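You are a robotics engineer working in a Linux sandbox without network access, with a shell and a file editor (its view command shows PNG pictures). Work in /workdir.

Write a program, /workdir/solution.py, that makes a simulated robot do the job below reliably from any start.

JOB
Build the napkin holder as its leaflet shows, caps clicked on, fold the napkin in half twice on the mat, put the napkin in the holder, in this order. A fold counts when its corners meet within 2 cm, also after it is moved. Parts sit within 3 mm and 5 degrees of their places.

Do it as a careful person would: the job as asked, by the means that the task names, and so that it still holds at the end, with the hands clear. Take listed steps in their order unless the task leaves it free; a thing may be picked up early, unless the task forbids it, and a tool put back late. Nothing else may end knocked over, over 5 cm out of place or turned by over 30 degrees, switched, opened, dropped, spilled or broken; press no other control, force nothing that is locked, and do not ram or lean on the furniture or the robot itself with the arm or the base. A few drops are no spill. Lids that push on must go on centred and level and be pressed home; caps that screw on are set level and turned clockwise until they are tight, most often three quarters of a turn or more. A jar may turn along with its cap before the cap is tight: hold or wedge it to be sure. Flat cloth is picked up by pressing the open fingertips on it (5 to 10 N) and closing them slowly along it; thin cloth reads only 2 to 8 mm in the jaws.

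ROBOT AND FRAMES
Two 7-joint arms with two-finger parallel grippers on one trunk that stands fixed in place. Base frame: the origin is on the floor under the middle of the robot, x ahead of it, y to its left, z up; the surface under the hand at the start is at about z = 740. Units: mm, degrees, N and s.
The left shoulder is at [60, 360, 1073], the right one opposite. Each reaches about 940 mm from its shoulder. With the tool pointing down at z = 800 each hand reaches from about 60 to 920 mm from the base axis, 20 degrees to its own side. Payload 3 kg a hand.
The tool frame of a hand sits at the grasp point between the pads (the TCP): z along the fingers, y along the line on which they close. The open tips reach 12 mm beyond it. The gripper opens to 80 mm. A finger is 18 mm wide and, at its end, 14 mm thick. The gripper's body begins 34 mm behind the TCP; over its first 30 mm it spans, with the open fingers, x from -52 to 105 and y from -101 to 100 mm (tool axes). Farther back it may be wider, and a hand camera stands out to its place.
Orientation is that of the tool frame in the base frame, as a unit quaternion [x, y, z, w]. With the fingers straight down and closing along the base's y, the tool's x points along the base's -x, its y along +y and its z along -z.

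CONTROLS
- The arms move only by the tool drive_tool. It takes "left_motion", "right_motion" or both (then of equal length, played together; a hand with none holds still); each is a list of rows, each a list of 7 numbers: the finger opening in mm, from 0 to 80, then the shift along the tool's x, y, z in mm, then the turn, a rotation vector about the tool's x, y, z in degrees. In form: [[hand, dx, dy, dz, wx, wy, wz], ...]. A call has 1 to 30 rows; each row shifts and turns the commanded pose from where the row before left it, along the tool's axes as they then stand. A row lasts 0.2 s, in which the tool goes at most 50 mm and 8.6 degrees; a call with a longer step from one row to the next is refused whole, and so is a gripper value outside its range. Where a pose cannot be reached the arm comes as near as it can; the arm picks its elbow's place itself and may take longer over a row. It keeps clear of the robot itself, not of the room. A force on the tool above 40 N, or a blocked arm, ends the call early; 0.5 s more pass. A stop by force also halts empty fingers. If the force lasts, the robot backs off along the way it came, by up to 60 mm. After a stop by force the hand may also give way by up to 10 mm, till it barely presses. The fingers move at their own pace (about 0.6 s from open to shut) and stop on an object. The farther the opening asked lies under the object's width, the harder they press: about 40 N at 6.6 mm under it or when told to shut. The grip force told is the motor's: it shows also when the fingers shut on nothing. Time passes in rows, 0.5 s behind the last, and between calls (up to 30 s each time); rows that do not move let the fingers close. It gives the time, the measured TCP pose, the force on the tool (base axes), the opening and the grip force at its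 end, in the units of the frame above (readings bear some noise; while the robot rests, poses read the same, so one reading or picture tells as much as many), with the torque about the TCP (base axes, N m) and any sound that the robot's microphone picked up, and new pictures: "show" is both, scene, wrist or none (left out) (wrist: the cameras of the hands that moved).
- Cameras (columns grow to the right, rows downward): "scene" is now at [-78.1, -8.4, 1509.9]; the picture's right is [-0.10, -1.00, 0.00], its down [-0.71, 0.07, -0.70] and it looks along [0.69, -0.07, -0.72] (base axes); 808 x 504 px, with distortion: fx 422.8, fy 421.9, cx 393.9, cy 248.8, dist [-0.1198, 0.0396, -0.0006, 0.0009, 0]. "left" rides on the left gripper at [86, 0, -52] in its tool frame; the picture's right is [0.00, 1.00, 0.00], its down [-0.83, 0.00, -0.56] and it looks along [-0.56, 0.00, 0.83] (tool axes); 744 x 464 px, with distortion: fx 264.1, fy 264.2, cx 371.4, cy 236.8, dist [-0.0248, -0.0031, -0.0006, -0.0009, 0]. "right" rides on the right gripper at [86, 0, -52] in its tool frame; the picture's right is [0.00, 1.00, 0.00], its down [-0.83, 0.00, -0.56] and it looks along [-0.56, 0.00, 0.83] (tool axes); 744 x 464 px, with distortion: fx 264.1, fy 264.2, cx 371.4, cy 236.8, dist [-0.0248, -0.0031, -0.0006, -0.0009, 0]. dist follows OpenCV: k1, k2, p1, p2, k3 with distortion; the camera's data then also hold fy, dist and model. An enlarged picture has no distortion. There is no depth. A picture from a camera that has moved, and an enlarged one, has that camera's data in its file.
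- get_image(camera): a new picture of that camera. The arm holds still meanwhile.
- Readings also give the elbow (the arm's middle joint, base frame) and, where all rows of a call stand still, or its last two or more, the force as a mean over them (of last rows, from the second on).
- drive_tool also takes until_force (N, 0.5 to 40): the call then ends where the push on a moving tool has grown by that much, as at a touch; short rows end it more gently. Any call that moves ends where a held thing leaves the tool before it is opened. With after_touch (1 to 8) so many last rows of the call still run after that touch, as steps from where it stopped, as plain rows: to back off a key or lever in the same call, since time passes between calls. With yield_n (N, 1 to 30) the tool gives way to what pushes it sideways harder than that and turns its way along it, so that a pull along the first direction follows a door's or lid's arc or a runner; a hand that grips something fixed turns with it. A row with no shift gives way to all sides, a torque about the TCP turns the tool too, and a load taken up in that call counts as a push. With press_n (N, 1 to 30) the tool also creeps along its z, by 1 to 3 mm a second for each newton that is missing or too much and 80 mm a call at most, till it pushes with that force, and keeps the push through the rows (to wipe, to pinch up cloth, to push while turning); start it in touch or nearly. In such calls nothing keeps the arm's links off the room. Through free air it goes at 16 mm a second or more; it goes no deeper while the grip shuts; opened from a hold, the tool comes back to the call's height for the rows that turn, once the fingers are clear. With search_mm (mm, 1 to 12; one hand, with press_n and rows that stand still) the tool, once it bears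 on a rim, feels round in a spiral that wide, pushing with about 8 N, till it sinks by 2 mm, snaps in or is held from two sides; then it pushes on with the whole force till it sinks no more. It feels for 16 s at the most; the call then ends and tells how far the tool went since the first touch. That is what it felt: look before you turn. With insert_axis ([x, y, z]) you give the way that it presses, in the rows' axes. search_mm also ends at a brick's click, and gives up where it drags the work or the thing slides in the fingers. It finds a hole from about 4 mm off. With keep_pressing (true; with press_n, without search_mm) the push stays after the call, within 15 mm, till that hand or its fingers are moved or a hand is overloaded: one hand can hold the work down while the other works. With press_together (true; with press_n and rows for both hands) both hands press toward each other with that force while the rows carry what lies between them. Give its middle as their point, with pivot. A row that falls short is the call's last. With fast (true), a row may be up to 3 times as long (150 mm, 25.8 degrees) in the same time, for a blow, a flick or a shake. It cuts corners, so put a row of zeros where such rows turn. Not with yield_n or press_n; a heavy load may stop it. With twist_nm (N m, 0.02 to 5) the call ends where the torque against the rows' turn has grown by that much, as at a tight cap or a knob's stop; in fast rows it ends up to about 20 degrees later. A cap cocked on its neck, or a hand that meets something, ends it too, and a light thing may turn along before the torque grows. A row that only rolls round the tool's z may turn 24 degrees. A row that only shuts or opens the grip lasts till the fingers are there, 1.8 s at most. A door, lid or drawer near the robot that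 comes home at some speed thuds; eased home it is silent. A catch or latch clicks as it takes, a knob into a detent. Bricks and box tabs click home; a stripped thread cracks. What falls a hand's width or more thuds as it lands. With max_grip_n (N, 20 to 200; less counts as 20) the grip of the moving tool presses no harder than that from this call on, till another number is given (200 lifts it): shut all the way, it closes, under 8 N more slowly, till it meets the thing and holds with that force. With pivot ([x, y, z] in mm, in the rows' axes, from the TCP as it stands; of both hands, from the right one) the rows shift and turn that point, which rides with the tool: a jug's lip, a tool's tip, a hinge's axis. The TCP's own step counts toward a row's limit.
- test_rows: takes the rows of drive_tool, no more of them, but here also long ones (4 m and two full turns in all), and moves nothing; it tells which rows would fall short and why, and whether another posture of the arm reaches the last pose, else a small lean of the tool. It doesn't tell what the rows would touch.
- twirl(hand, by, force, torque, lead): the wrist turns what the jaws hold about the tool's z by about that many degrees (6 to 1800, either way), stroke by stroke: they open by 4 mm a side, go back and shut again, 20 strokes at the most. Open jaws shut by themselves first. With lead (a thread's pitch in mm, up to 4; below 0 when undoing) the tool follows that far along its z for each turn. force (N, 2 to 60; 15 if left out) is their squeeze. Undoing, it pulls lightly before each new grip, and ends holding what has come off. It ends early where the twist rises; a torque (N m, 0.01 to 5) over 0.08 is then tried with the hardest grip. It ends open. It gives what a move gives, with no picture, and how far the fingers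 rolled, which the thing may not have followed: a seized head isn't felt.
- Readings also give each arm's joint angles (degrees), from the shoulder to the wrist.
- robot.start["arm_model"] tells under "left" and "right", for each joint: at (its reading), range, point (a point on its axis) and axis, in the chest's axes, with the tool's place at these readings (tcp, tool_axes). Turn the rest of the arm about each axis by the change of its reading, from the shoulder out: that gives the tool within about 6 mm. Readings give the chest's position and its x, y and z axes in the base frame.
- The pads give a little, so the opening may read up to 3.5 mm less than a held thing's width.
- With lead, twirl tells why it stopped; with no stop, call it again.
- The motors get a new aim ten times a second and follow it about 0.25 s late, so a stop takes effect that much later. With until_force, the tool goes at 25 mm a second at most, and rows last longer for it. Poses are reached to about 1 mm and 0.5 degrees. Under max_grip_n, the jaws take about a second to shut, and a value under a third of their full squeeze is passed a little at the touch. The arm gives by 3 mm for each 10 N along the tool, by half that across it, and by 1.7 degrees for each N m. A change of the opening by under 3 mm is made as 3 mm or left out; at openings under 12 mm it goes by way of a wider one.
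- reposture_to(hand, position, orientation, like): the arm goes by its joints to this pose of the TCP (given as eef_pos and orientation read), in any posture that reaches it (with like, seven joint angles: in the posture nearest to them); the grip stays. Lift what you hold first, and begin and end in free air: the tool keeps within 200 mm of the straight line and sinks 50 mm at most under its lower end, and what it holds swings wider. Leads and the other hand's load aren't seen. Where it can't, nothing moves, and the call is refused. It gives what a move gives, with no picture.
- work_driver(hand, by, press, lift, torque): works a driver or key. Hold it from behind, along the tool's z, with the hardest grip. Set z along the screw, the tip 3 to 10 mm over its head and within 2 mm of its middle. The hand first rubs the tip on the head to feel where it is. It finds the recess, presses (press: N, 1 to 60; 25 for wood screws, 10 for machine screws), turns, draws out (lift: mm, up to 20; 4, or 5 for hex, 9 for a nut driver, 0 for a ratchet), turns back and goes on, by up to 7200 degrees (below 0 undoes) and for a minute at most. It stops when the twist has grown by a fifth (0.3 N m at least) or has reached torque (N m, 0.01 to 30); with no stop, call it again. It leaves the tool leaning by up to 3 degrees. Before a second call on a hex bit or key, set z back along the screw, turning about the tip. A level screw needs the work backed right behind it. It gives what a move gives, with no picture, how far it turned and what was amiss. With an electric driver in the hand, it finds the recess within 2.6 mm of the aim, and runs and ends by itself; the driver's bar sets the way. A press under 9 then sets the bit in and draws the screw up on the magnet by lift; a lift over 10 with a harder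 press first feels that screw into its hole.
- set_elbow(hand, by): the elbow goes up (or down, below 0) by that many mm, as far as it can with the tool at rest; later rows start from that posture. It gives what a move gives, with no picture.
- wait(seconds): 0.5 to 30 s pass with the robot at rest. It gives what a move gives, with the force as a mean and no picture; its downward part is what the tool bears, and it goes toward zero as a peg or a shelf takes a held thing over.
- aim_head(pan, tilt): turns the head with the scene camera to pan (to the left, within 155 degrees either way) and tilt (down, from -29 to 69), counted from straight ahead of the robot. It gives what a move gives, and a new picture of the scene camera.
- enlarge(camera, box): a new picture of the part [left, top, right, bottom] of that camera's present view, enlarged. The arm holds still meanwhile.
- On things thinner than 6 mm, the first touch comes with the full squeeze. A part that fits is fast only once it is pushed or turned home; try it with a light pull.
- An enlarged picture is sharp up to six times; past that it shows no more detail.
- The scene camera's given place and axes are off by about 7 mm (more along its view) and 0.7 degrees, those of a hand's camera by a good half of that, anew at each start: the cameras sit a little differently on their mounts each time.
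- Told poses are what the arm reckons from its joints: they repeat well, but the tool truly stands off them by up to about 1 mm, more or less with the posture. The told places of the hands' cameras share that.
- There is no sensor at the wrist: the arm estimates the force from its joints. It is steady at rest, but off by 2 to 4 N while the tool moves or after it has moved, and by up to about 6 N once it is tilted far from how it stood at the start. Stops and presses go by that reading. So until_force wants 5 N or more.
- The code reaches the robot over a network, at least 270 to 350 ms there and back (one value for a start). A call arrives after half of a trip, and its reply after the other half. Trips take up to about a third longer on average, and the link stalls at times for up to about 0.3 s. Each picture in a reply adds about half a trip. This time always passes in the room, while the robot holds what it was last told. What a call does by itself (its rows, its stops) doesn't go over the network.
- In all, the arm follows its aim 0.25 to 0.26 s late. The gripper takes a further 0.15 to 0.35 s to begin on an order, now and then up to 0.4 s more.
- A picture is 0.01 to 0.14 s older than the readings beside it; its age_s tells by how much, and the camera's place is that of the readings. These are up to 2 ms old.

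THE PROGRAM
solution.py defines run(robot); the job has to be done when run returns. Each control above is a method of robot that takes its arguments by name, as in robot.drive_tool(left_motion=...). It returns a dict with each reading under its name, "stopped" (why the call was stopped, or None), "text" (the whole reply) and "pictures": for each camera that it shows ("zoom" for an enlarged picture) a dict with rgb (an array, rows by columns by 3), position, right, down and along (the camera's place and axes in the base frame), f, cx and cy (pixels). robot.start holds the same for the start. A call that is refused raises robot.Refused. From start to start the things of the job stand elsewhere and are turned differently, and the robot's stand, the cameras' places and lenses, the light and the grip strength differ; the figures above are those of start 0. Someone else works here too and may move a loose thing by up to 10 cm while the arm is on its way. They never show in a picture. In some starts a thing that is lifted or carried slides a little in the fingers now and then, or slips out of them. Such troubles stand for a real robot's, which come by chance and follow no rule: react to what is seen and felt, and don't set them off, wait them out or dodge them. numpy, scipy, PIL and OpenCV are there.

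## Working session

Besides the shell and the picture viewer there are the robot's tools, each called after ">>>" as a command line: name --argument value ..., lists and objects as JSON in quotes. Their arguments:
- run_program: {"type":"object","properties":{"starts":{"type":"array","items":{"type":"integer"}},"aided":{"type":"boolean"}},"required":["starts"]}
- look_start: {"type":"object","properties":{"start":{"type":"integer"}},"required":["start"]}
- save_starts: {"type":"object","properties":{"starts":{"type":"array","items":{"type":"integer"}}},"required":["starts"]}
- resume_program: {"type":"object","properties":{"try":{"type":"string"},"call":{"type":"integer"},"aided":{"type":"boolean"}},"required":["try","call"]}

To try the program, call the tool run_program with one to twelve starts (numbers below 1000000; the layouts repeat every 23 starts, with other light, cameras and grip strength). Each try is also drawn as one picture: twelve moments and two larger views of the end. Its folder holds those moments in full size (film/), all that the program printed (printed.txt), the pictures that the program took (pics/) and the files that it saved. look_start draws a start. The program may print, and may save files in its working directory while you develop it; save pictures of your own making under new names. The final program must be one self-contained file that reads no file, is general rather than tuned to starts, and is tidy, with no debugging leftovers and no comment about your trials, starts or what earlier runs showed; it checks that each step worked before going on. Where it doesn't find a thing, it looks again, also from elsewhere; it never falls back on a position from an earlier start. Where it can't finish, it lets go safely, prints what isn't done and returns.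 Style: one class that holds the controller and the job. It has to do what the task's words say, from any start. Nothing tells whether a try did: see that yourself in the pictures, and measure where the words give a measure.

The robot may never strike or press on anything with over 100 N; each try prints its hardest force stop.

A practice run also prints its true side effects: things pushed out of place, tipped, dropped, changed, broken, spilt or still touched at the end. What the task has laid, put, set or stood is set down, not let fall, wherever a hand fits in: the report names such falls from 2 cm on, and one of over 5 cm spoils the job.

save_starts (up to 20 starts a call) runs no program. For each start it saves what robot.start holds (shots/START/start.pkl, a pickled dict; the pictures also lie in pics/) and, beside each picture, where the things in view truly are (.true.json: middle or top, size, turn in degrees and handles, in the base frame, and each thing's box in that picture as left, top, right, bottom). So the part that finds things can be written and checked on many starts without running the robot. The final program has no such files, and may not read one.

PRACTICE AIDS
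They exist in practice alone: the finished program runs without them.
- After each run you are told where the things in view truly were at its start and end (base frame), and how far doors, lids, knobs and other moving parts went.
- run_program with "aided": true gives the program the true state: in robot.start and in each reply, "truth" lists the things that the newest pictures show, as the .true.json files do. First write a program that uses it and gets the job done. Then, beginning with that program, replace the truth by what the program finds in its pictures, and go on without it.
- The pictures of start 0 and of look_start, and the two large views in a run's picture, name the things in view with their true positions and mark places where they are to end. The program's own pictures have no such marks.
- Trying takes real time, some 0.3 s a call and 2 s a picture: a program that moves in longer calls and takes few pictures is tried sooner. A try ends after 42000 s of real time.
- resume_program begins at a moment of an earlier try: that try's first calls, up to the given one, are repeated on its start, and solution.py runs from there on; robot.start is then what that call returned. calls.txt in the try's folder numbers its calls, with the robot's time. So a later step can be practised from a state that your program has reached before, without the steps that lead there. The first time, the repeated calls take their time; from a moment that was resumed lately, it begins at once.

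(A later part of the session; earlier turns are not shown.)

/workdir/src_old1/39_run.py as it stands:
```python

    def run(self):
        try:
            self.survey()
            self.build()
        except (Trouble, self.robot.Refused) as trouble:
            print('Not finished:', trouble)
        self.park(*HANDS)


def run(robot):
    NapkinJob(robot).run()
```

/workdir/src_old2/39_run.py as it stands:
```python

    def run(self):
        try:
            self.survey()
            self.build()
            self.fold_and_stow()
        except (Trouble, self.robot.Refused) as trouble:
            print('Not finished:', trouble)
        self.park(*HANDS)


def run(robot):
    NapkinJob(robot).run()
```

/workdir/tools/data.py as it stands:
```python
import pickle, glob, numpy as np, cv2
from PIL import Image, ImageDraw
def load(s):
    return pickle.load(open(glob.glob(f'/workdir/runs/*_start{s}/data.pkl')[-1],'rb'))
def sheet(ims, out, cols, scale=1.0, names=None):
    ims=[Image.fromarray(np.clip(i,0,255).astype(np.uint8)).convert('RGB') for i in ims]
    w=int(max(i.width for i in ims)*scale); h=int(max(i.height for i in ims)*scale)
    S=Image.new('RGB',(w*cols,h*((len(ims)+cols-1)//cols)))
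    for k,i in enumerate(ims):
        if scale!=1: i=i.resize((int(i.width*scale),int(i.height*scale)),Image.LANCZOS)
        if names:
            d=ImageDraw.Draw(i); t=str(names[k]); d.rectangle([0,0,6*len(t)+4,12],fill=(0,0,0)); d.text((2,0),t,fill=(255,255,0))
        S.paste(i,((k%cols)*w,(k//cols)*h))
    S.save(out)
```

```bash
cd /workdir && cat src/32_build.py src/39_run.py
```

```text
    # ------------------------------------------------------------ building the holder

    def plan_panel(self, panels, sides):
        """The hand, panel, grasp and seat that leave the most room."""
        options = []
        for panel in panels:
            obstacles = self.obstacles(but=panel, above=panel[2, 3])
            for hand, lean in itertools.product(HANDS, (0, 12, -12)):
                grasp = tool((-19, 0, 32), 0, lean)

                def cost(pose):
                    effort = strain(hand, pose @ grasp)
                    return effort + crowding(pose @ grasp, 16, obstacles) / 10 if effort < np.inf else effort
                source = min((panel @ end for end in ENDS), key=cost)
                side, seat = min(((side, slot_frame(side) @ end) for side in sides for end in ENDS),
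                                 key=lambda pair: cost(self.holder @ pair[1]))
                total = cost(source) + cost(self.holder @ seat) + abs(lean) / 2
                options.append((total, hand, source, grasp, side, seat))
        total, *best = min(options, key=lambda option: option[0])
        if total == np.inf:
            raise Trouble('no panel can be brought to its slots')
        return best

    def slot_in(self, hand, seat):
        """Rolls the panel so that one bottom edge leads, slides that edge into both slots, rights the panel and
        lowers it. The loose holder gives way to the panel and so lines up with it."""
        inward = np.sign(apply(inverse(self.holder @ seat), shoulder(hand))[1])
        edge = frame((0, inward * PANEL_THICK / 2, 0))

        def entering(along, aside, depth, roll):
            lead = frame((along, inward * aside, POST_TOP - FLOOR - depth), turn((-inward * roll, 0, 0)))
            return seat @ lead @ inverse(edge)

        def locate_held(view, pose):
            pose, support = track(dict(view, covered=view['body']), panel_outline(whole=True), pose, (1.2, 0.8, 1, 0.4), tilt=0.4)
            if support < 0.8:
                raise Misfit('the panel has shifted in the fingers')
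            return pose

        above = entering(0, 0.8, -9, 15)
        holder = self.line_up(hand, panel_box, above, locate_held)
        grasp = inverse(self.held[hand])
        self.settle(hand, holder @ above @ grasp, 0.7)
        stages = [(0, 0.8, -2, 15), (0, 0.8, 2.2, 15), (3, 0.8, 2.6, 15), (3, 0.8, 2.6, 15), (-3, 0.8, 3, 15), (-3, 0.8, 3, 15),
                  (-1.5, 3, 3.6, 15), (-1.5, 5, 4.2, 15), (-1.5, 5, 4.5, 10), (-1.5, 4.5, 7, 4), (-1.5, 4.5, 12, 0)]
        self.move({hand: [holder @ entering(*stage) @ grasp for stage in stages]}, step=1.5, tolerance=10)
        home = (holder @ seat @ grasp)[2, 3]
        self.drive({hand: [raised(self.pose(hand), home - 1.5)]}, step=4, until_force=10)
        if self.pose(hand)[2, 3] > home + 2:
            raise Misfit("the panel doesn't go into its slots")

    def regrip_panel(self, hand, grasp):
        """Stands the held panel on the holder's floor, which levels it, and takes it anew."""
        self.held[hand] = inverse(grasp)
        panel = self.set_down(hand)
        self.loosen(hand, 14)
        self.move({hand: [panel @ grasp]}, step=3)
        view = self.look(hand)
        panel, support = track(dict(view, covered=view['body']), panel_outline(whole=True), panel, (10, 2, 0.5, 1))
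        panel = levelled(panel, TABLE + FLOOR)
        if support > 0.8:
            self.move({hand: [panel @ grasp]}, step=3, tolerance=1.5)
        self.take(hand, panel, (3, 8))
        self.rise([hand], 850)

    def plan_stray(self, panel):
        """The hand, the panel's pose and the grasp with which to take a fallen panel:
        by its faces if it still stands on edge, else by its long edges near one end."""
        obstacles, options = self.obstacles(above=apply(panel, [(-PANEL_HALF, 0, 0), (PANEL_HALF, 0, 0)])[:, 2].min()), []
        grasps = [(0, 18, tool((-x, 0, 32), 0)) for x in (19, 50, -20)]
        grasps += [(5, 54, tool((x, face * 9.5, PANEL_HIGH / 2), 180, 90, -90 * face)) for x in (80, 60, 40) for face in (1, -1)]
        for hand, end, (effort, opening, grasp) in itertools.product(HANDS, ENDS, grasps):
            pose = panel @ end @ grasp
            lean = norm(yaw_and_lean(pose)[1])
            if lean < 50:
                effort += (lean / 20) ** 2 + strain(hand, pose) + crowding(pose, opening, obstacles) / 3
                options.append((effort, hand, panel @ end, grasp, opening))
        effort, *best = min(options, key=lambda option: option[0], default=(np.inf,))
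        if effort == np.inf:
            raise Trouble("the hands can't get at the fallen panel")
        return best

    def hand_over(self, giver, taker):
        """Passes a panel that one hand holds by its long edges to the other hand, which takes it by its faces."""
        given = inverse(self.held[giver])
        grasp = tool((given[0, 3] - 100, 0, 32), 0)
        stances = [frame((x, 0, 930), spin(yaw) @ turn((45 * np.sign(given[1, 3]), 0, 0))) for x in (480, 540) for yaw in range(0, 360, 20)]
        panel = min((pose for pose in stances if SIDE[giver] * (pose @ given)[1, 2] < -0.6),
                    key=lambda pose: strain(giver, pose @ given) + strain(taker, pose @ grasp))
        self.grip[taker] = 36.0
        self.travel({giver: panel @ given}, step=25)
        self.travel({taker: panel @ grasp @ frame((0, 0, -170))})
        self.move({taker: [panel @ grasp @ frame((0, 0, -40))]}, step=20)
        self.move({taker: [panel @ grasp]}, step=8, until_force=12)
        self.take(taker, panel, (3, 8))
        self.set_grip([giver], 60)
        del self.held[giver]
        self.move({giver: [self.pose(giver) @ frame((0, 0, -170))]}, step=15)
        self.park(giver)

    def stand_up(self, panel):
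        """Takes a fallen panel and stands it on the holder's floor. Returns its pose there."""
        hand, panel, grasp, opening = self.plan_stray(panel)
        flat, goal = opening > PANEL_HIGH, panel @ grasp
        self.make_room_for(hand)
        self.grip[hand] = float(opening)
        self.travel({hand: goal @ frame((0, 0, -70))})
        self.move({hand: [goal @ frame((0, 0, -20))]}, step=10, tolerance=2)
        self.drive({hand: [goal @ frame((0, 0, 3 * flat))]}, step=2, until_force=7)
        self.take(hand, panel, (35, 42) if flat else (3, 8))
        self.rise([hand], TRAVEL)
        if flat:
            giver, hand = sorted(HANDS, key=lambda other: other != hand)
            self.hand_over(giver, hand)
        panel = self.set_down(hand)
        self.let_go(hand)
        return panel

    def fit_panel(self, colour, sides):
        def locate(view, pose):
            found, support = track(view, panel_outline(), pose, (6, 4, 0.5, 1.5))
            if support < 0.8 or panel_colour(view, found) != colour:
                raise Trouble(f"the {colour} panel isn't where it was")
            return levelled(found, pose[2, 3])

        self.measure_holder('right')
        panels = self.panels_in_rack(colour, len(sides))
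        stray = self.find_stray(colour) if len(panels) < len(sides) else None
        if stray is not None:
            panels = [self.stand_up(stray)]
        if not panels:
            raise Trouble(f'no {colour} panel is found')
        hand, source, grasp, side, seat = self.plan_panel(panels, sides)
        self.pick(hand, source, locate, grasp, 18, (3, 8))
        for attempt in itertools.count():
            try:
                self.slot_in(hand, seat)
                break
            except Misfit:
                if attempt == 3:
                    raise
                self.regrip_panel(hand, grasp)
        self.let_go(hand)
        self.seated.add(side)

    def plan_cap(self):
        """The hand, cap, grasp, corner and seat to go on with. Caps that are hard to get at go first, and so do the
        near posts. The seat is None if the cap has to go by way of the holder's floor, for another hand or grasp."""
        styles = list(itertools.product(HANDS, (0, 12, -12, 18, -18, 24, -24), (0, 3)))

        def ways_at(place, obstacles):
            ways, obstacles = {}, obstacles[norm(obstacles - place) < 260]
            for hand, lean, higher in styles:
                grasp = tool((0, 0, 14.3 + abs(lean) / 9 + higher), 0, lean)
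                poses = (frame(place, spin(yaw)) for yaw in range(-180, 180, 10))
                efforts = [(strain(hand, pose @ grasp) + abs(twist(hand, pose @ grasp) - 45) / 200, pose) for pose in poses]
                cost, pose = cheapest(efforts, lambda pose: crowding(pose @ grasp, 34, obstacles), enough=36)
                if pose is not None:
                    ways[hand, lean, higher] = (cost + abs(lean) / 8 + higher / 2, pose, grasp)
            return ways

        picks = [ways_at(cap[:3, 3], self.obstacles(but=cap, above=cap[2, 3])) for cap in self.loose_caps]
        options = []
        for corner in set(range(4)) - self.capped:
            post = (self.holder @ cap_frame(corner))[:3, 3]
            for placing, (effort, seat, _) in ways_at(post, self.obstacles(above=TABLE + PEG_TOP)).items():
                for ways in filter(None, picks):
                    hardness = min(20, *(way[0] for way in ways.values()))
                    options += [(cost + effort + 80 * (taking != placing) + 0.03 * post[0] - 1.5 * hardness,
                                 taking[0], source, grasp, corner, inverse(self.holder) @ seat if taking == placing else None)
                                for taking, (cost, source, grasp) in ways.items()]
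        if not options:
            raise Trouble('no cap can be brought to a post')
        return min(options, key=lambda option: option[0])[1:]

    def fit_cap(self):
        def locate(view, pose):
            caps = self.caps_in(view, pose[:2, 3], 30)
            if not caps:
                self.not_caps.append(pose[:3, 3])
                raise Trouble("the cap isn't where it was")
            return frame(min((cap[:3, 3] for cap in caps), key=lambda place: norm(place - pose[:3, 3])), pose[:3, :3])

        self.measure_holder('right')
        self.see_caps()
        if not self.loose_caps:
            self.not_caps.clear()
        hand, source, grasp, corner, seat = self.plan_cap()
        self.pick(hand, source, locate, grasp, 34, (17, 24))
        self.held[hand][1, 3] = 0
        if seat is None:
            return self.free_hands()
        snaps = self.snaps
        self.set_on_peg(hand, seat)
        self.let_go(hand)
        self.capped.add(corner)
        if self.snaps > snaps:
            self.clicked.add(corner)

    def set_on_peg(self, hand, seat):
        """Lowers the held cap over the peg with a light push. If it bears on the peg's top, it feels round in a spiral."""
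        above, grasp = seat @ frame((0, 0, 13)), inverse(self.held[hand])
        for _ in range(3):
            holder = self.line_up(hand, cap_box, above)
            self.settle(hand, holder @ above @ grasp, 0.7)
            home = (holder @ seat @ grasp)[2, 3]
            for radius in (2.5, 4.5, None):
                self.drive({hand: [raised(self.pose(hand), home - 1.5)]}, step=1.5, until_force=7)
                touch = self.pose(hand)
                if touch[2, 3] < home + 3.5:
                    return
                if radius:
                    turns = np.arange(0, radius, 0.09)
                    self.drive({hand: [shifted(touch, heading(400 * t) * t - (0, 0, 1.8)) for t in turns]}, step=5)
            self.rise([hand], 850)
        raise Misfit("the cap doesn't go over its peg")

    def click_on(self):
        """Presses on the top of a cap that sits on its peg, with the shut fingertips, till it clicks."""
        corner, snaps = min(self.capped - self.clicked), self.snaps
        hand = min(HANDS, key=lambda hand: norm((self.holder @ cap_frame(corner))[:3, 3] - shoulder(hand)) + 60 * SIDE[hand])
        self.make_room_for(hand)
        self.grip[hand] = 0.0
        for force in (27, 35, 37):
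            top = apply(self.holder @ cap_frame(corner), (0, 0, CAP_HIGH))
            obstacles = self.obstacles(above=top[2])
            poses = (leaning(hand, top, yaw) @ frame((0, 0, -12)) for yaw in range(-180, 180, 30))
            touching = min(poses, key=lambda pose: norm(yaw_and_lean(pose)[1]) + strain(hand, pose) + crowding(pose, 0, obstacles))
            self.travel({hand: shifted(touching, (0, 0, 30))})
            if self.track_holder(self.look(hand)) is None or norm(apply(self.holder @ cap_frame(corner), (0, 0, CAP_HIGH)) - top) > 5:
                self.measure_holder(hand)
                continue
            touching = shifted(touching, apply(self.holder @ cap_frame(corner), (0, 0, CAP_HIGH)) - top)
            push = unit(touching[:3, 2] + (0, 0, -1))
            self.move({hand: [shifted(touching, (0, 0, 8))]}, step=8, tolerance=1.5)
            self.drive({hand: [touching, shifted(touching, push * (0.5 * force + 1))]}, step=1.2, until_force=force)
            self.rise([hand], 850)
            if self.snaps > snaps:
                return self.clicked.add(corner)
        raise Trouble("the cap doesn't click on")

    def build(self):
        for colour, sides in (('blue', {1, 3}), ('white', {0, 2})):
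            self.persist(lambda: self.fit_panel(colour, sides - self.seated), lambda: sides <= self.seated, 7)
        self.persist(lambda: self.click_on() if self.capped - self.clicked else self.fit_cap(), lambda: len(self.clicked) == 4, 20)

    # ------------------------------------------------------------ the whole job

    def left_to_do(self):
        counts = ((4 - len(self.seated), 'panel(s) to slot in'), (4 - len(self.clicked), 'cap(s) to click on'),
                  (2 - self.folds, 'fold(s) to make'), (1 - self.stowed, 'napkin to lay in the holder'))
        return ', '.join(f'{count} {what}' for count, what in counts if count)

    def run(self):
        try:
            self.persist(self.survey, lambda: len(self.mount) == 2, 3)
            self.build()
            self.fold_and_stow()
        except (Trouble, self.robot.Refused) as trouble:
            print(trouble)
        try:
            self.free_hands()
            self.park(*HANDS)
        except (Trouble, self.robot.Refused) as trouble:
            print(trouble)
        print(f'Not done: {self.left_to_do()}.' if self.left_to_do() else 'Done.')


def run(robot):
    NapkinJob(robot).run()
```

```bash
cd /workdir && cat src/34_napkin.py; cat dev/m6.py dev/spy.py; cat mk.sh dev.sh
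```

```text
    # ------------------------------------------------------------ the napkin

    def see_napkin(self):
        """Measures the napkin's corners from above, and the first time also the mat."""
        for attempt in range(2):
            if self.napkin is None or attempt:
                spotted = (find_napkin(masked(view, grown(self.built_boxes(), 15)), (600, 200), (340, 480)) for view in self.overviews())
                self.napkin = next((found[0] for found in spotted if found), self.napkin)
            if self.napkin is None:
                break
            middle = self.napkin.mean(0)
            for view in self.views('left', middle - (40, 0, 0), heights=(1070,)):
                view = masked(view, grown(self.built_boxes(), 3))
                self.mat = find_mat(view) if self.mat is None else self.mat
                found = find_napkin(view, middle[:2], 330)
                if found and self.mat is not None:
                    self.napkin = found[0]
                    return found[1]
        raise Trouble("the napkin isn't found")

    def sheets(self):
        """For each way to face the napkin: a frame in its middle with y along a mid line, and its half sizes."""
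        for k in range(4):
            a, b, c, d = np.roll(self.napkin, k, 0)
            along, across = (b + c - a - d) / 2, (c + d - a - b) / 2
            yield frame(self.napkin.mean(0), spin(bearing(across) - 90)), norm(along) / 2, norm(across) / 2

    def insets(self, sheet, open_inset):
        """How far inside the sheet's sides each hand takes it."""
        return {hand: open_inset if SIDE[hand] * sheet[:3, 1] @ self.open_side > 0.7 else INSET for hand in HANDS}

    def grip_on(self, sheet, width, open_inset=OPEN_INSET):
        """The frame between the hands on the sheet's y axis, and half their distance."""
        left, right = (width - inset for inset in self.insets(sheet, open_inset).values())
        return sheet @ frame((0, (left - right) / 2, 0)), (left + right) / 2

    def room_for_cloth(self, outline):
        """How far an outline on the table keeps from the holder and from the table's rim."""
        points = (outline + (np.roll(outline, -1, 0) - outline) * np.linspace(0, 1, 7)[:-1, None, None]).reshape(-1, 3)
        holder = np.abs(apply(inverse(self.holder), points)[:, :2]).max(1).min() - BASE_HALF
        return min(holder, outline[:, 0].min() - TABLE_FRONT, self.mat[1, 3] + MAT_HALF + 100 - outline[:, 1].max())

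    def plan_press(self, hand, spots, motions, obstacles):
        """The cost and pose for a hand to press on one of these spots, the first being best, and follow the motions."""
        options = []
        for (rank, spot), lean, yaw in itertools.product(enumerate(spots), (0, 10, 20, 28), range(-180, 180, 30)):
            pose = tool(at(spot, TABLE + 14 + 0.4 * lean), yaw, lean, bearing(spot - shoulder(hand)))
            effort = max(strain(hand, motion @ pose) for motion in (motions[0], motions[-1]))
            options.append((rank + lean / 5 + effort / 5 + abs(twist(hand, motions[len(motions) // 2] @ pose)) / 100, pose))
        return cheapest(options, lambda pose: max(crowding(motion @ pose, 20, obstacles) + strain(hand, motion @ pose) / 50
                                                  for motion in motions), enough=4)

    def plan_pinch(self):
        """Where to pinch the next crease, and how to slide the napkin first if the hands can't get at it.
        Returns the crease's frame, half its length, and the hands' ways for sliding or None."""
        obstacles, options = self.obstacles(), []
        room = min(self.room_for_cloth(self.napkin), 12) - 2
        for sheet, length, width in self.sheets():
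            for angle in range(-100, 101, 10):
                yaw = wrap(yaw_of(sheet) + angle)
                if width > 1.5 * length or abs(yaw) > 45:
                    continue
                for dx, dy in itertools.product(range(-300, 61, 20), range(-120, 121, 20)):
                    distance = pair_distance(frame(sheet[:3, 3] + (dx, dy, 0), spin(yaw)), width - INSET)
                    effort = 3 + abs(angle) / 15 + np.hypot(dx, dy) / 60 + (max(0, distance - 735) / 15) ** 2
                    if distance < 765:
                        options.append(((yaw / 25) ** 2 + effort * any((angle, dx, dy)),
                                        dict(sheet=sheet, length=length, width=width, angle=angle, shift=vec(dx, dy, 0))))

        def extra_cost(option):
            sheet, length, width = option['sheet'], option['length'], option['width']
            motions = slide(sheet[:3, 3], option['shift'], option['angle'])
            grip, half = self.grip_on(sheet, width)
            cost = pair_cost(hand_pair(motions[-1] @ grip, half, 13), 50, obstacles)
            if cost == np.inf or not (option['angle'] or option['shift'].any()):
                return cost
            if any(self.room_for_cloth(apply(motion, self.napkin)) < room for motion in motions):
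                return np.inf
            option['ways'] = {}
            for hand in HANDS:
                if self.folds:
                    end = np.sign(sheet[1, 0]) * SIDE[hand]
                    spots = [(end * (length - inset), 0, 0) for inset in (30, 55)]
                else:
                    spots = [(back - length, SIDE[hand] * (width - inset), 0) for back in (25, 65) for inset in (25, 55, 85)]
                effort, pose = self.plan_press(hand, apply(sheet, spots), motions, obstacles)
                if pose is None:
                    return np.inf
                cost, option['ways'][hand] = cost + effort, [motion @ pose for motion in motions]
            return cost + max(arms_cost(dict(zip(HANDS, poses))) for poses in zip(*option['ways'].values()))

        _, option = cheapest(options, extra_cost, enough=6)
        if option is None:
            corner, middle = min(self.napkin, key=lambda corner: corner[0]), self.napkin.mean(0)
            motions = slide(middle, vec(min(380 - corner[0], -20), np.clip(self.mat[1, 3] + 30 - middle[1], -80, 80), 0), 0)
            _, pose = self.plan_press('left', [corner + 40 * unit(middle - corner)], motions, obstacles)
            if pose is None or corner[0] < 340:
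                raise Trouble("the hands can't get at the napkin")
            return None, None, {'left': [motion @ pose for motion in motions]}
        return option['sheet'], option['width'], option.get('ways')

    def hover_over_napkin(self, poses, opening):
        """Brings the hands over these poses. Returns whether the napkin still lies where it was measured."""
        self.grip = dict.fromkeys(HANDS, float(opening))
        if len(poses) > 1:
            apart = poses['left'][:3, 3] - poses['right'][:3, 3]
            spread = unit(apart) * max(0, 150 - norm(apart) / 2)
            self.travel({hand: within_reach(hand, raised(shifted(pose, SIDE[hand] * spread), TRAVEL)) for hand, pose in poses.items()})
            for hand in HANDS:
                self.swing_elbow(hand, 50)
            self.move({hand: [raised(pose, HOVER + 15)] for hand, pose in poses.items()})
        else:
            self.travel({hand: raised(pose, HOVER + 15) for hand, pose in poses.items()})
        others = {hand: moved_boxes(self.pose(other), hand_boxes(opening)) for hand, other in zip(HANDS, HANDS[::-1])}
        return all(napkin_lies_at(masked(self.look(hand), grown(self.built_boxes() + others[hand], 5)), self.napkin) for hand in poses)

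    def drag(self, ways):
        """Slides the napkin with the fingertips pressed on it."""
        if not self.hover_over_napkin({hand: way[0] for hand, way in ways.items()}, 20):
            return
        self.move({hand: [shifted(way[0], (0, 0, 25)), shifted(way[0], (0, 0, 3))] for hand, way in ways.items()}, step=20)
        self.hold_still(ways, 5, press_n=4)
        self.drive({hand: [raised(pose, self.pose(hand)[2, 3]) for pose in way[1:]] for hand, way in ways.items()}, step=20, press_n=4)
        motion = ways['left'][-1] @ inverse(ways['left'][0])
        self.napkin = apply(motion, self.napkin)
        self.crease, self.open_side = motion[:3, :3] @ self.crease, motion[:3, :3] @ self.open_side
        self.rise(HANDS, 860)

    def plan_stow(self, half):
        """Where to release the napkin in the holder, to which side of the hands it is to lie, and their path."""
        obstacles, options = self.obstacles(above=TABLE + FLOOR + 9), []
        square = frame(at(self.holder[:3, 3], TABLE + FLOOR), spin(wrap(yaw_of(self.holder), 90)))
        for way, aside, lowest in itertools.product((1, -1), range(-8, 9, 4), range(16, 53, 4)):
            release = square @ frame((-way * 60, aside, 0))
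            path = [(ahead, max(height, lowest)) for ahead, height in HOLDER_PATH]
            options.append((lowest + (max(0, pair_distance(release, half) - 740) / 15) ** 2, (release, way, path)))
        _, option = cheapest(options, lambda option: path_cost(*option, half, obstacles), enough=40)
        if option is None:
            raise Trouble("the hands can't reach into the holder")
        return option

    def plan_lay(self, half):
        """Where on the mat to release the folded napkin, and to which side of the hands it is to lie."""
        obstacles, options = self.obstacles(), []
        for way, yaw in itertools.product((1, -1), range(-50, 51, 10)):
            later = (yaw / 30) ** 2 if self.folds else ((abs(yaw) - 25) / 20) ** 2
            for x, y in itertools.product(range(-130, 131, 10), repeat=2):
                release = frame(apply(self.mat, (x, y, 0)), spin(yaw)) @ frame((-way * sum(SPAN) / 2, 0, 0))
                overhang = np.abs(apply(inverse(self.mat), cloth_outline(release, way, half))[:, :2]).max() - MAT_HALF
                distance = pair_distance(release, half, way * SWEEP[-1][0] / 2 * self.folds)
                if overhang < 25 and (distance < 790 or not self.folds):
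                    cost = (max(0, overhang + 8) / 6) ** 2 + (max(0, distance - 740) / 15) ** 2 + distance / 200
                    cost += (max(0, pair_distance(release, half, way * MAT_PATH[0][0]) - 760) / 40) ** 2
                    options.append((later + cost, (release, way)))

        def extra_cost(option):
            room = self.room_for_cloth(cloth_outline(*option, half, MAT_PATH[0][0]))
            if room < 12:
                return np.inf
            return path_cost(*option, MAT_PATH + SWEEP * self.folds, half, obstacles) + (max(0, 35 - room) / 10) ** 2

        _, option = cheapest(options, extra_cost, enough=30)
        if option is None:
            raise Trouble('there is no room on the mat')
        return option

    def move_pair(self, stations, half, **options):
        """Takes both hands through stations of (frame on the table, ahead, height)."""
        pairs = [hand_pair(grip, half, height, ahead) for grip, ahead, height in stations]
        self.move({hand: [pair[hand] for pair in pairs] for hand in HANDS}, **options)

    def fit_to_edges(self, grip, half, open_inset, way=0):
        """Corrects the hands' places by a close look from each at the napkin's side under the fingers, and at
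        the crease too if the napkin lies to one side (`way`) of it."""
        self.move_pair([(grip, 0, 46)], half, step=20)
        places = []
        for hand, inset in self.insets(grip, open_inset).items():
            view, place = self.look(hand), grip @ frame((0, SIDE[hand] * half, 0))
            sides = [edge_offset(view, place @ frame((ahead, SIDE[hand] * inset, 0), spin(90 * SIDE[hand])), 19)
                     for ahead in ([way * 32] if way else [-27, 27])]
            crease = edge_offset(view, place @ frame((-way * CREASE_DEPTH, -SIDE[hand] * 10, 0), spin(90 + 90 * way)), 16) if way else 0
            if crease is None or None in sides:
                raise Trouble("the napkin's edge isn't where it was")
            places.append(apply(place, (-way * crease, SIDE[hand] * min(sides), 0)))
        left, right = places
        return frame((left + right) / 2, spin(bearing(left - right) - 90)), norm(left - right) / 2

    def gather(self, opening):
        """Moves the jaws slowly to this opening while the fingertips press on the cloth."""
        for _ in range(3):
            ramps = {hand: np.linspace(self.grip[hand], opening, 1 + max(1, round(abs(self.grip[hand] - opening) / 4.2))) for hand in HANDS}
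            count = max(map(len, ramps.values()))
            rows = {hand + '_motion': [[float(w)] + [0] * 6 for w in np.pad(ramp, (2, count + 1 - len(ramp)), 'edge')] for hand, ramp in ramps.items()}
            stopped = self.call('drive_tool', **rows, press_n=7, keep_pressing=True)['stopped']
            self.grip = {hand: float(np.clip(self.width(hand), opening, 80) if stopped else opening) for hand in HANDS}
            if not stopped:
                return
        raise Trouble("the jaws don't gather the cloth")

    def pinch_up(self, grip, half):
        """Raises a ridge along the napkin's mid line with both hands, and takes it.
        A ridge of two layers is taken anew by its faces, which keeps the layers even."""
        self.move_pair([(grip, 0, 20)], half, step=20, tolerance=2.5)
        self.move_pair([(grip, 0, 16)], half, step=5, tolerance=2.5)
        self.hold_still(HANDS, 4, press_n=7, keep_pressing=True)
        self.gather(26)
        if not self.folds:
            self.gather(0)
            if min(map(self.width, HANDS)) < 1:
                self.gather(50)
                raise Trouble("the jaws don't hold the napkin")
            return grip, half
        hand = max(HANDS, key=lambda hand: SIDE[hand] * grip[:3, 1] @ self.open_side)
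        if room_under_arch(self.look(hand)) < 8:
            self.gather(50)
            raise Trouble("the napkin's lower layer doesn't rise")
        self.gather(16)
        self.move_pair([(grip, 0, 24)], half, step=8)
        self.set_grip(HANDS, 30)
        inward = (OPEN_INSET - AT_EDGE) / 2
        grip, half = grip @ frame((0, -SIDE[hand] * inward, 0)), half - inward
        self.clamp(grip, half)
        return grip, half

    def clamp(self, grip, half):
        """Lowers the open jaws round a ridge or crease, clear of the table, and shuts them slowly on its faces."""
        wide = int(self.grip['left'])
        for height in (18, 16.5):
            self.move_pair([(grip, 0, 23)], half, step=8)
            self.move_pair([(grip, 0, height)], half, step=4)
            rows = [[opening] + [0] * 6 for opening in (*range(wide - 6, 11, -6), 2, 2, 2)]
            self.call('drive_tool', left_motion=rows, right_motion=rows)
            self.grip = dict.fromkeys(HANDS, 2.0)
            if self.holds_cloth():
                return
            self.move_pair([(grip, 0, 21)], half, step=4)
            self.set_grip(HANDS, wide)
        raise Trouble("the jaws don't hold all the layers")

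    def holds_cloth(self):
        return all(self.reading[hand + '_finger_force'] > 1.2 and 1 < self.width(hand) < 7 for hand in HANDS)

    def take_crease(self):
        """Takes the last crease, which bulges up from the mat, with both hands."""
        sheet, length, width = max((s for s in self.sheets() if s[0][0, 0] > 0), key=lambda s: abs(s[0][:3, 0] @ self.crease))
        way = -np.sign(sheet[:3, 0] @ self.crease)
        grip, half = self.grip_on(sheet @ frame((-way * (length - CREASE_DEPTH), 0, 0)), width)
        if not self.hover_over_napkin(hand_pair(grip, half, 0), 42):
            raise Trouble("the napkin isn't where it was")
        grip, half = self.fit_to_edges(grip, half, OPEN_INSET, way)
        self.clamp(grip, half)
        return grip, half

    def lay_cloth(self, grip, half, release, way, path):
        """Lifts the held napkin till it hangs free, carries it over, lays it down along the path and opens the jaws."""
        stations = [(release, way * ahead, height) for ahead, height in path]
        height = 255 if self.folds == 2 else 205
        self.move_pair([(grip, 0, 110), (grip, 0, height)], half, step=15, tolerance=6)
        start = release @ frame((stations[0][1], 0, 0))
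        motions = slide(grip[:3, 3], at(start[:3, 3] - grip[:3, 3], 0), wrap(yaw_of(start) - yaw_of(grip)))
        self.move_pair([(motion @ grip, 0, height) for motion in motions[1:]] + stations[:1], half, step=18)
        self.hold_still(HANDS, 3)
        self.move_pair([station for station in stations[1:] if abs(station[1]) > 25], half, step=12)
        self.move_pair([station for station in stations[1:] if abs(station[1]) <= 25], half, step=6)
        self.set_grip(HANDS, 30)
        self.open_side = release[:3, :3] @ grip[:3, :3].T @ self.open_side
        self.napkin, self.crease = cloth_outline(release, way, half), -way * release[:3, 0]

    def fold(self):
        for _ in range(6):
            self.see_napkin()
            sheet, width, ways = self.plan_pinch()
            if ways:
                self.drag(ways)
            elif self.hover_over_napkin(hand_pair(*self.grip_on(sheet, width, AT_EDGE), 0), 50):
                break
        else:
            raise Trouble("the napkin can't be brought within reach")
        release, way = self.plan_lay(self.grip_on(sheet, width)[1])
        grip, half = self.pinch_up(*self.fit_to_edges(*self.grip_on(sheet, width, AT_EDGE), AT_EDGE))
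        self.lay_cloth(grip, half, release, way, MAT_PATH)
        self.folds += 1
        if self.folds == 1:
            self.open_side = -self.crease
        else:
            self.move_pair([(release, way * ahead, height) for ahead, height in SWEEP], half, step=5)
        self.rise(HANDS, 870)

    def stow(self):
        """Takes the folded napkin by its last crease and lays it into the holder."""
        self.measure_holder('right')
        self.see_napkin()
        grip, half = self.take_crease()
        self.lay_cloth(grip, half, *self.plan_stow(half))
        self.stowed = True
        self.rise(HANDS, 870)

    def fold_and_stow(self):
        self.persist(self.fold, lambda: self.folds == 2, 8)
        self.persist(self.stow, lambda: self.stowed, 4)
def my_start():
    import os, re
    try: return int(re.search(r'start(\d+)', os.getcwd()).group(1))
    except Exception: return -1
def watch2(job):
    job.dev = []
    def corners_now():
        job.call('get_image', camera='left'); t = things(job, 'napkin')
        return (np.array(t[0]['own_corners'], float), t[0]['top_z'] - TABLE) if t else (None, 0)
    def spread_now(release=None, way=1):
        C, top = corners_now()
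        if C is None: return 'unseen'
        D = sorted(norm(a - b) for a, b in itertools.combinations(C, 2)); X = way * apply(inverse(release), C)[:, 0]
        return 'e%d top%d x%s' % (D[1] if job.folds < 1 else D[-1], top, np.round(X).astype(int).tolist())
    def wrap_(name, after):
        f = getattr(job, name)
        def g(*a, **k):
            n = len(_LOG); r = f(*a, **k); job.dev.append(after(n, a, r)); return r
        setattr(job, name, g)
    W = lambda: '/'.join('%.1f,%d' % (job.width(h), job.reading[h + '_finger_force']) for h in HANDS)
    wrap_('drag', lambda n, a, r: 'drag'); wrap_('pinch_up', lambda n, a, r: 'pinch@%d %s' % (n, W())); wrap_('take_crease', lambda n, a, r: 'take@%d %s' % (n, W()))
    last = []
    wrap_('lay_cloth', lambda n, a, r: last.append(a) or '')
    for nm in ('fold', 'stow'): wrap_(nm, lambda n, a, r: 'LAID[%d,y%d] %s |' % (last[-1][3], yaw_of(last[-1][2]), 'z%d ' % last[-1][4][-1][1] + spread_now(last[-1][2], last[-1][3])))
    edge = edge_offset
    def edge2(*a): r = edge(*a); job.dev.append('%s' % (None if r is None else round(r)) if r is None or abs(r) > 5 else ''); return r
    globals()['edge_offset'] = edge2
    def hung(n, a, r):
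        if a[0][-1][2] < 170: return ''
        if len(a[0]) == 2 or not job.folds: return ''
        C, _ = corners_now(); return 'H%s' % np.round(job.pose('left')[2, 3] - C[:, 2]).astype(int).tolist() if C is not None else ''
    wrap_('move_pair', hung)
    wrap_('see_napkin', lambda n, a, r: 'see(%.2f %s)' % (r, 'x'.join('%d' % norm(b - c) for c, b in sides_of(job.napkin))) if job.dev and job.dev[-1][:4] == 'LAID' else '')
    arch = room_under_arch
    def arch2(*a): r = arch(*a); job.dev.append('arch%d' % r); return r
    globals()['room_under_arch'] = arch2
    def ti(self, *a): Exception.__init__(self, *a); note('   TROUBLE', *a); job.dev.append('!%s#%d' % (a[0].replace('the ', '').replace('a move was stopped: stopped in ', '')[:34], len(_LOG)))
    Trouble.__init__ = ti
    wrap_('set_on_peg', lambda n, a, r: 'peg%d' % (len(_LOG) - n)); wrap_('click_on', lambda n, a, r: 'clk%d' % (len(_LOG) - n))
    wrap_('stand_up', lambda n, a, r: 'STOOD@%d' % len(_LOG))
    def stray(n, a, r):
        if r is None: return 'nostray@%d' % n
        c = apply(r, (0, 0, 19.5)); t = min(things(job, 'lettered panel') + things(job, 'snowflake panel'), key=lambda t: norm(t['centre'] - c))
        return 'stray@%d(%s tilt%d/%d)' % (n, np.round(c - t['centre']).astype(int).tolist(), np.degrees(np.arccos(r[2, 2])), t['tilt'])
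    wrap_('find_stray', stray)
def verdict(job):
    job.travel({'right': within_reach('right', tool(at(job.holder[:3, 3], 1000) - (40, 0, 0), 0))}); job.call('get_image', camera='right')
    caps = [int(t['centre'][2]) for t in things(job, 'snow cap')]; P = things(job, 'lettered panel') + things(job, 'snowflake panel')
    return 'caps%s panels%s' % (caps, [(int(t['centre'][2]), int(t['tilt'])) for t in P if t['centre'][2] != 768 or t['tilt'] > 1])
def drop_test(job):
    rng = np.random.default_rng(my_start()); line_up = job.line_up; done = set()
    def drop(hand, goal):
        a = job.pose(hand); t = rng.uniform(0.2, 1.0); p = way_point(hand, a) * (1 - t) + way_point(hand, goal) * t
        job.travel({hand: frame(at(p, rng.choice((850, 900))), turn(p[4:]) @ spin(p[3]) @ DOWN)}); job.set_grip([hand], job.width(hand) + 20); job.call('wait', seconds=2)
    def line_up2(hand, shape, above, *a):
        key = len(job.seated)
        if key not in done:
            done.add(key); drop(hand, job.holder @ above @ inverse(job.held[hand])); raise Trouble('DROP')
        return line_up(hand, shape, above, *a)
    job.line_up = line_up2
    job.survey()
    for colour, sides in (('blue', {1, 3}), ('white', {0, 2})):
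        job.persist(lambda: job.fit_panel(colour, sides - job.seated), lambda: sides <= job.seated, 6)
    job.dev.append('PANELS@%d' % len(_LOG))
    def peg(hand, seat): drop(hand, job.holder @ seat @ inverse(job.held[hand])); raise Trouble('CAPDROP')
    job.set_on_peg = peg
    try: job.persist(job.fit_cap, lambda: False, 4)
    except Trouble: pass
    job.see_caps(); job.dev.append(str([(t['centre'], t['tilt']) for t in things(job, 'snow cap')]).replace('.0', ''))
def main(job):
    watch2(job); b = job.build
    def build(): b(); job.dev.append('BUILT@%d' % len(_LOG))
    job.build = build
    try: drop_test(job) if 1000 <= my_start() < 2000 else job.run()
    except Trouble: pass
    finally:
        try: job.dev.append(verdict(job))
        finally: open('summary.txt', 'w').write(' '.join(x for x in job.dev if x).replace(', ', ','))


# ---- development spy
import sys as _sys, pickle as _pickle, traceback as _tb, time as _time
np.set_printoptions(precision=2, suppress=True, linewidth=220)
_LOG = []; _JOB = []; _TXT = open('spy.txt', 'w')
def note(*a): print('#%d' % len(_LOG), *a, file=_TXT, flush=True)
class Spy:
    def __init__(s, r): s._r = r; s.start = r.start; s.Refused = r.Refused; s.truth = r.start.get('truth')
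    def __getattr__(s, name):
        def f(**k):
            r = getattr(s._r, name)(**k)
            st = [fr.name for fr in _tb.extract_stack()[:-1] if fr.name not in ('call', '<genexpr>', '<lambda>', 'run', '<module>', 'persist')]
            d = {a: b for a, b in r.items() if a != 'pictures'}
            d['cams'] = {c: {a: b for a, b in p.items() if a != 'rgb'} for c, p in (r.get('pictures') or {}).items()}
            d['state'] = _pickle.dumps({a: b for a, b in vars(_JOB[0]).items() if a not in ('robot', 'reading', 'dev') and not callable(b)})
            _LOG.append((name, k, d, st[-4:]))
            if r.get('truth'): s.truth = r['truth']
            hs = [h for h in HANDS if h + '_motion' in k or k.get('camera') == h]
            o = ' '.join('%s=%s' % (a, b) for a, b in k.items() if 'motion' not in a and a != 'insert_axis')
            note('>'.join([x for x in st if x not in ('drive', 'move', 'look', 'hold_still')][-2:]), o, *['%s %s w%.1f F%s' % (h[0], r[h + '_eef_pos'], r[h + '_width'], np.round(r[h + '_contact_force']).astype(int).tolist()) for h in hs if h + '_eef_pos' in r], *(['STOP', r['stopped']] if r.get('stopped') else []), *(['HEARD', r['heard']] if r.get('heard') else []))
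            return r
        return f
_track = track
def track(view, outline, pose, spans, tilt=0.0):
    P, sup = _track(view, outline, pose, spans, tilt)
    caller = _sys._getframe(1).f_code.co_name
    if caller not in ('caps_in', 'see_panels'):
        e = inverse(pose) @ P; note('   track', caller, 'sup %.2f' % sup, 'step', np.r_[e[:3, 3], rotvec_of(e[:3, :3])])
    return P, sup
_Trouble_init = Trouble.__init__
def _ti(self, *a): Exception.__init__(self, *a); note('   TROUBLE', *a)
Trouble.__init__ = _ti
def run(robot):
    job = NapkinJob(Spy(robot)); _pickle.dump({a: b for a, b in robot.start.items() if a != 'pictures'}, open('start.pkl', 'wb'))
    _JOB.append(job)
    try:
        (main if 'main' in globals() else NapkinJob.run)(job)
    except Exception:
        print(_tb.format_exc()[-900:])
    _pickle.dump(_LOG, open('log.pkl', 'wb'))
    print('calls', len(_LOG), 'time %.0f' % job.reading['time'])
def restore(job, run, call):
    L = _pickle.load(open('/workdir/runs/%s/log.pkl' % run, 'rb')); vars(job).update(_pickle.loads(L[call - 1][2]['state']))
def things(job, name): return [t for t in job.robot.truth if t['name'] == name and 'centre' in t]
#!/bin/bash
cat "$@" > /workdir/solution.py
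#!/bin/bash
cd /workdir; cat src/*.py dev/spy.py "$@" > solution.py; python -m py_compile solution.py
```

```bash
cd /workdir && cat tools/rd.py tools/ed.py tools/summ.sh tools/lt.py; ls tools dev; ls runs | tail -20
```

```text
from replay import *
def readings(L):
    R=[];cur={}
    for l in L: cur=dict(cur,**l[2]); R.append(cur)
    return R
def job_at(d,n,g=None):
    """A job with the state and readings after call n."""
    g=g or source(); L=load_log(d); job=g['NapkinJob'](Fake(d,0)); vars(job).update(pickle.loads(L[n-1][2]['state']))
    for k in range(n): job.reading.update(L[k][2])
    return job,g,L
def sub(path, old, new, count=1):
    path = '/workdir/' + path; s = open(path).read(); assert s.count(old) >= 1, (path, old); open(path, 'w').write(s.replace(old, new, count))
def between(path, a, b, new):
    path = '/workdir/' + path; s = open(path).read(); i = s.index(a); j = s.index(b, i) if b else len(s); open(path, 'w').write(s[:i] + new + s[j:])
#!/bin/bash
for f in /workdir/runs/$1_*/summary.txt; do echo "$(basename $(dirname $f) | sed 's/.*start//'): $(cat $f)"; done
from rd import *
d='/workdir/runs/'+sys.argv[1]; a=int(sys.argv[2]); g=source(); L=load_log(d); R=readings(L)
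H=[truth(l[2],'holder') for l in L]; H=[h for h in H if h][-1][0]; P=g['frame']((H['centre'][0],H['centre'][1],748),g['spin'](g['wrap'](H['yaw'],90))); I=g['inverse'](P)
for n in range(a,len(L)+1):
    t=truth(L[n-1][2],'napkin'); r=R[n-1]
    print(n,L[n-1][0][:5],L[n-1][3][-3:-1],g['apply'](I,r['left_eef_pos']).round(),g['apply'](I,r['right_eef_pos']).round(),t and g['apply'](I,t[0]['own_corners']).round().astype(int).tolist())
dev:
cloth.py
e1.py
e10.py
e11.py
e12.py
e13.py
e2.py
e3.py
e4.py
e5.py
e6.py
e7.py
e8.py
e9.py
h1.py
lib.py
m1.py
m2.py
m3.py
m4.py
m5.py
m6.py
nap.py
q.py
queue.txt
results.txt
spy.py
x1.py
x10.py
x11.py
x12.py
x13.py
x14.py
x15.py
x16.py
x17.py
x18.py
x19.py
x2.py
x20.py
x21.py
x22.py
x23.py
x24.py
x25.py
x26.py
x27.py
x28.py
x29.py
x3.py
x30.py
x4.py
x5.py
x6.py
x7.py
x8.py
x9.py
xl.py
xm.py
y1.py
y2.py
y3.py
z1.py
z2.py

tools:
allv.py
cam.py
caps.py
colors.py
cp2.py
data.py
ed.py
en.py
events.py
ex.py
ex2.py
fc.py
grid.py
hist.py
hv.py
hv2.py
lay.py
lt.py
mounts.pkl
naps.py
napv.py
plan.py
pp.py
rd.py
replay.py
sc.py
sheet.py
shots.py
st.py
sum.py
summ.sh
t1.py
t10.py
t11.py
t12.py
t13.py
t14.py
t15.py
t16.py
t2.py
t3.py
t4.py
t5.py
t6.py
t7.py
t8.py
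t9.py
th.py
tilt.py
ts.py
ts2.py
ts3.py
ts4.py
ts5.py
vis.py
183_start94
184_start99
185_start64
185_start68
185_start69
185_start70
186_start64
187_start64
188_start64
189_start64
190_start1006
190_start1007
190_start1008
190_start1009
190_start104
190_start115
190_start116
190_start117
190_start118
190_start120
```

```bash
cd /workdir && cat tools/replay.py; tools/summ.sh 190 | grep -v '^100'; grep -n "TROUBLE" -B6 runs/190_start116/spy.txt | head -40 | cut -c1-220
```

```text
"""Replays a logged run through the present src; stops at call `upto`. Use: job, g = replay(dir, upto)"""
import sys, glob, pickle, os, numpy as np, cv2
sys.path.insert(0,'/workdir/tools')
from data import sheet
from PIL import Image
def rundir(s):
    s=str(s); return s if '/' in s else sorted(glob.glob(f'/workdir/runs/*_start{s}'))[-1]
def load_log(d):
    d=rundir(d); L=pickle.load(open(d+'/log.pkl','rb'))
    files=[f for f in sorted(glob.glob(d+'/pics/*.png'), key=lambda f:(int(os.path.basename(f).split('_')[0]),f)) if not os.path.basename(f).startswith('000')]
    i=max(0,len(files)-sum(len(l[2]['cams']) for l in L))
    for name,k,r,st in L:
        for c in sorted(r['cams']):
            r['cams'][c]['file']=files[i] if i<len(files) else None; i+=1
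    return L
class Done(BaseException): pass
class Fake:
    class Refused(Exception): pass
    def __init__(s,d,upto):
        s.L=load_log(d); s.i=0; s.upto=upto or len(s.L); s.start=pickle.load(open(rundir(d)+'/start.pkl','rb'))
    def __getattr__(s,name):
        def f(**k):
            if s.i>=s.upto: s.next=(name,k); raise Done()
            n,kk,r,st=s.L[s.i]
            if n!=name: print('diverged at',s.i+1,n,name); raise Done()
            s.i+=1; r=dict(r); r['pictures']={c:dict(p,rgb=np.array(Image.open(p['file']).convert('RGB'))) for c,p in r['cams'].items()}
            return r
        return f
def source():
    g={}; exec(compile(''.join(open(f).read() for f in sorted(glob.glob('/workdir/src/*.py'))),'src','exec'),g); return g
def replay(d,upto=None,g=None):
    g=g or source(); job=g['NapkinJob'](Fake(d,upto)); look=job.look; job.seen=[]
    def keep(c): v=look(c); job.seen=job.seen[-3:]+[v]; return v
    job.look=keep
    try: job.run()
    except Done: pass
    return job,g
def pic(d,n,L=None):
    L=L or load_log(d)
    while not L[n-1][2]['cams']: n-=1
    return np.array(Image.open(list(L[n-1][2]['cams'].values())[0]['file']).convert('RGB'))
def truth(r,name): return [t for t in r.get('truth') or [] if t['name']==name and 'centre' in t]
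def show(d,ns,cols=2,scale=1.0,crop=None):
    L=load_log(d); ims=[pic(d,n,L) for n in ns]
    if crop: ims=[i[crop[1]:crop[3],crop[0]:crop[2]] for i in ims]
    sheet(ims,'/workdir/v/a.png',cols,scale,list(ns))
def view_at(job,g,L,n):
    """The view of logged call n, with the job's present calibration."""
    class R:
        def get_image(s,camera): return {'pictures':{camera:dict(L[n-1][2]['cams'][camera],rgb=pic(None,n,L))}}
    for k in range(n): job.reading.update(L[k][2])
    keep=job.robot; job.robot=R(); v=g['NapkinJob'].look(job,L[n-1][1]['camera']); job.robot=keep; return v
def draw(g,v,outline,pose,scale=2,img=None,col=(255,0,0)):
    if img is None:
        img=v['rgb'].copy(); img[v['covered']>0.5]=img[v['covered']>0.5]*0.7+np.array([0,0,70]); img=cv2.resize(img,None,fx=scale,fy=scale,interpolation=cv2.INTER_CUBIC)
    pts,pix,_,_,_=g['edge_profiles'](v,outline,g['inverse'](v['camera'])@pose,2)
    for u in pix: cv2.circle(img,tuple(np.round(((u+0.5)*scale-0.5)*16).astype(int)),14,col,-1,cv2.LINE_AA,4)
    return img
np.set_printoptions(precision=2,suppress=True,linewidth=220)
104: peg7 clk5 peg6 clk5 peg6 clk5 peg7 clk6 BUILT@193 drag pinch@219 2.4,6/2.4,5 LAID[-1,y-20] z20 e338 top11 x[152,151,147,147] | see(1.00 173x330x166x336) drag arch87 pinch@254 4.5,10/4.2,10 H[166,165,169,165] LAID[-1,y0] z20 e10 top13 x[144,150,152,146] | see(1.00 175x170x177x170) -7 -8 take@282 4.5,12/3.9,12 !a hand fell short of its goal#297 !napkin isn't found#326 !napkin isn't found#352 !napkin isn't found#378 !a step failed again and again#378 caps[798,798,798,798] panels[]
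115: peg7 clk5 peg7 clk5 peg10 clk5 peg8 clk6 BUILT@197 drag drag pinch@233 2.1,24/2.1,24 LAID[-1,y-10] z20 e338 top15 x[150,151,145,145] | see(0.99 176x331x175x336) drag -12 -8 arch69 pinch@269 4.2,9/2.7,4 H[166,165,170,165] LAID[-1,y0] z20 e7 top12 x[136,138,140,140] | see(1.00 169x173x168x179) -6 -6 -8 !jaws don't hold all layers#317 -13 -7 !jaws don't hold all layers#342 -12 -6 !jaws don't hold all layers#367 -11 -6 !jaws don't hold all layers#394 !a step failed again and again#395 caps[799,798,798,798] panels[]
116: peg7 clk5 peg8 clk5 peg5 clk6 peg7 clk6 BUILT@193 drag None None !napkin's edge isn't where it was#221 None None !napkin's edge isn't where it was#234 None None !napkin's edge isn't where it was#246 None None !napkin's edge isn't where it was#257 None None !napkin's edge isn't where it was#268 None None !napkin's edge isn't where it was#279 None None !napkin's edge isn't where it was#291 None None !napkin's edge isn't where it was#302 !a step failed again and again#303 caps[799,798,798,798] panels[]
117: !panel has shifted in fingers#31 !panel has shifted in fingers#44 !panel has shifted in fingers#57 !panel has shifted in fingers#88 !panel has shifted in fingers#100 !panel has shifted in fingers#113 !panel has shifted in fingers#126 stray@162([-1,0,0] tilt2/0) STOOD@192 !panel has shifted in fingers#200 !panel has shifted in fingers#213 !panel has shifted in fingers#226 !row 4 (right hand): held thing lef#237 stray@266([0,0,-1] tilt0/0) STOOD@302 !panel has shifted in fingers#310 !row 5 (right hand): held thing lef#321 stray@350([-1,0,-1] tilt2/0) STOOD@380 !panel has shifted in fingers#388 !panel has shifted in fingers#401 !row 4 (right hand): held thing lef#412 stray@441([0,1,-1] tilt0/0) STOOD@477 !panel has shifted in fingers#485 !panel has shifted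 in fingers#498 !panel has shifted in fingers#510 !panel has shifted in fingers#523 stray@559([0,0,-1] tilt2/0) STOOD@589 !row 5 (right hand): held thing lef#595 !a step failed again and again#596 caps[750,750,750,750] panels[(764,0),(764,0)]
118: peg5 peg5 clk5 peg5 clk8 peg7 BUILT@188 drag None !napkin's edge isn't where it was#216 None !napkin's edge isn't where it was#228 None !napkin's edge isn't where it was#239 None None !napkin's edge isn't where it was#251 None None !napkin's edge isn't where it was#263 None !napkin's edge isn't where it was#274 None None !napkin's edge isn't where it was#285 None !napkin's edge isn't where it was#297 !a step failed again and again#298 caps[799,798,799,799] panels[]
120: peg5 clk5 peg8 clk7 peg5 clk6 peg7 clk6 BUILT@201 pinch@217 2.1,33/2.1,33 LAID[-1,y-10] z20 e338 top14 x[151,153,148,148] | see(0.99 176x325x166x338) drag arch58 pinch@255 4.2,9/2.4,2 H[165,166,168,165] LAID[-1,y-10] z20 e12 top18 x[133,140,141,135] | see(0.95 178x163x179x175) -8 None None !napkin's edge isn't where it was#298 -7 -12 None !napkin's edge isn't where it was#313 -7 -12 -12 take@322 4.5,9/3.9,9 H[168,163,167,162] LAID[1,y5] z19 e44 top43 x[125,111,124,119] | caps[798,798,799,799] panels[]
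258-#216 fold>hover_over_napkin  l [561.1, 455.7, 849.8] w49.5 F[1, -1, 1] r [583.4, 159.9, 849.7] w50.1 F[0, -2, -1]
259-#217 fold>hover_over_napkin camera=left
260-#218 fold>hover_over_napkin camera=right
261-#219 g>move_pair  l [560.6, 456.3, 787.0] w49.5 F[0, -3, 1] r [583.6, 161.4, 786.1] w50.1 F[0, -1, 0]
262-#220 fold>fit_to_edges camera=left
263-#221 fold>fit_to_edges camera=right
264:#221    TROUBLE the napkin's edge isn't where it was
--
272-#229 fold>hover_over_napkin  l [560.9, 455.9, 849.5] w49.5 F[0, -2, 0] r [583.3, 160.7, 850.2] w50.1 F[0, 0, -1]
273-#230 fold>hover_over_napkin camera=left
274-#231 fold>hover_over_napkin camera=right
275-#232 g>move_pair  l [560.6, 456.2, 785.9] w49.5 F[0, -1, 1] r [582.8, 161.5, 786.2] w50.1 F[1, -1, 0]
276-#233 fold>fit_to_edges camera=left
277-#234 fold>fit_to_edges camera=right
278:#234    TROUBLE the napkin's edge isn't where it was
--
285-#241 fold>hover_over_napkin  l [560.5, 455.6, 849.3] w49.5 F[0, -2, 1] r [582.6, 161.4, 851.2] w50.1 F[1, 0, 0]
286-#242 fold>hover_over_napkin camera=left
287-#243 fold>hover_over_napkin camera=right
288-#244 g>move_pair  l [559.4, 455.3, 786.0] w49.5 F[-1, 0, 0] r [583.3, 161.1, 785.3] w50.1 F[1, 0, 0]
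289-#245 fold>fit_to_edges camera=left
290-#246 fold>fit_to_edges camera=right
291:#246    TROUBLE the napkin's edge isn't where it was
--
297-#252 fold>hover_over_napkin  l [560.0, 455.3, 850.2] w49.5 F[-1, -1, 1] r [582.7, 161.7, 851.2] w50.1 F[1, -1, -1]
298-#253 fold>hover_over_napkin camera=left
299-#254 fold>hover_over_napkin camera=right
300-#255 g>move_pair  l [560.0, 456.6, 786.0] w49.5 F[-1, -1, 1] r [582.4, 161.1, 785.3] w50.1 F[0, 0, -1]
301-#256 fold>fit_to_edges camera=left
302-#257 fold>fit_to_edges camera=right
303:#257    TROUBLE the napkin's edge isn't where it was
--
309-#263 fold>hover_over_napkin  l [559.8, 455.5, 850.6] w49.5 F[0, -2, 1] r [581.8, 161.5, 850.6] w50.1 F[0, -1, 0]
310-#264 fold>hover_over_napkin camera=left
311-#265 fold>hover_over_napkin camera=right
312-#266 g>move_pair  l [559.7, 457.1, 785.6] w49.5 F[0, -1, 1] r [582.7, 161.6, 785.6] w50.1 F[-1, 0, 0]
313-#267 fold>fit_to_edges camera=left
314-#268 fold>fit_to_edges camera=right
315:#268    TROUBLE the napkin's edge isn't where it was
--
```

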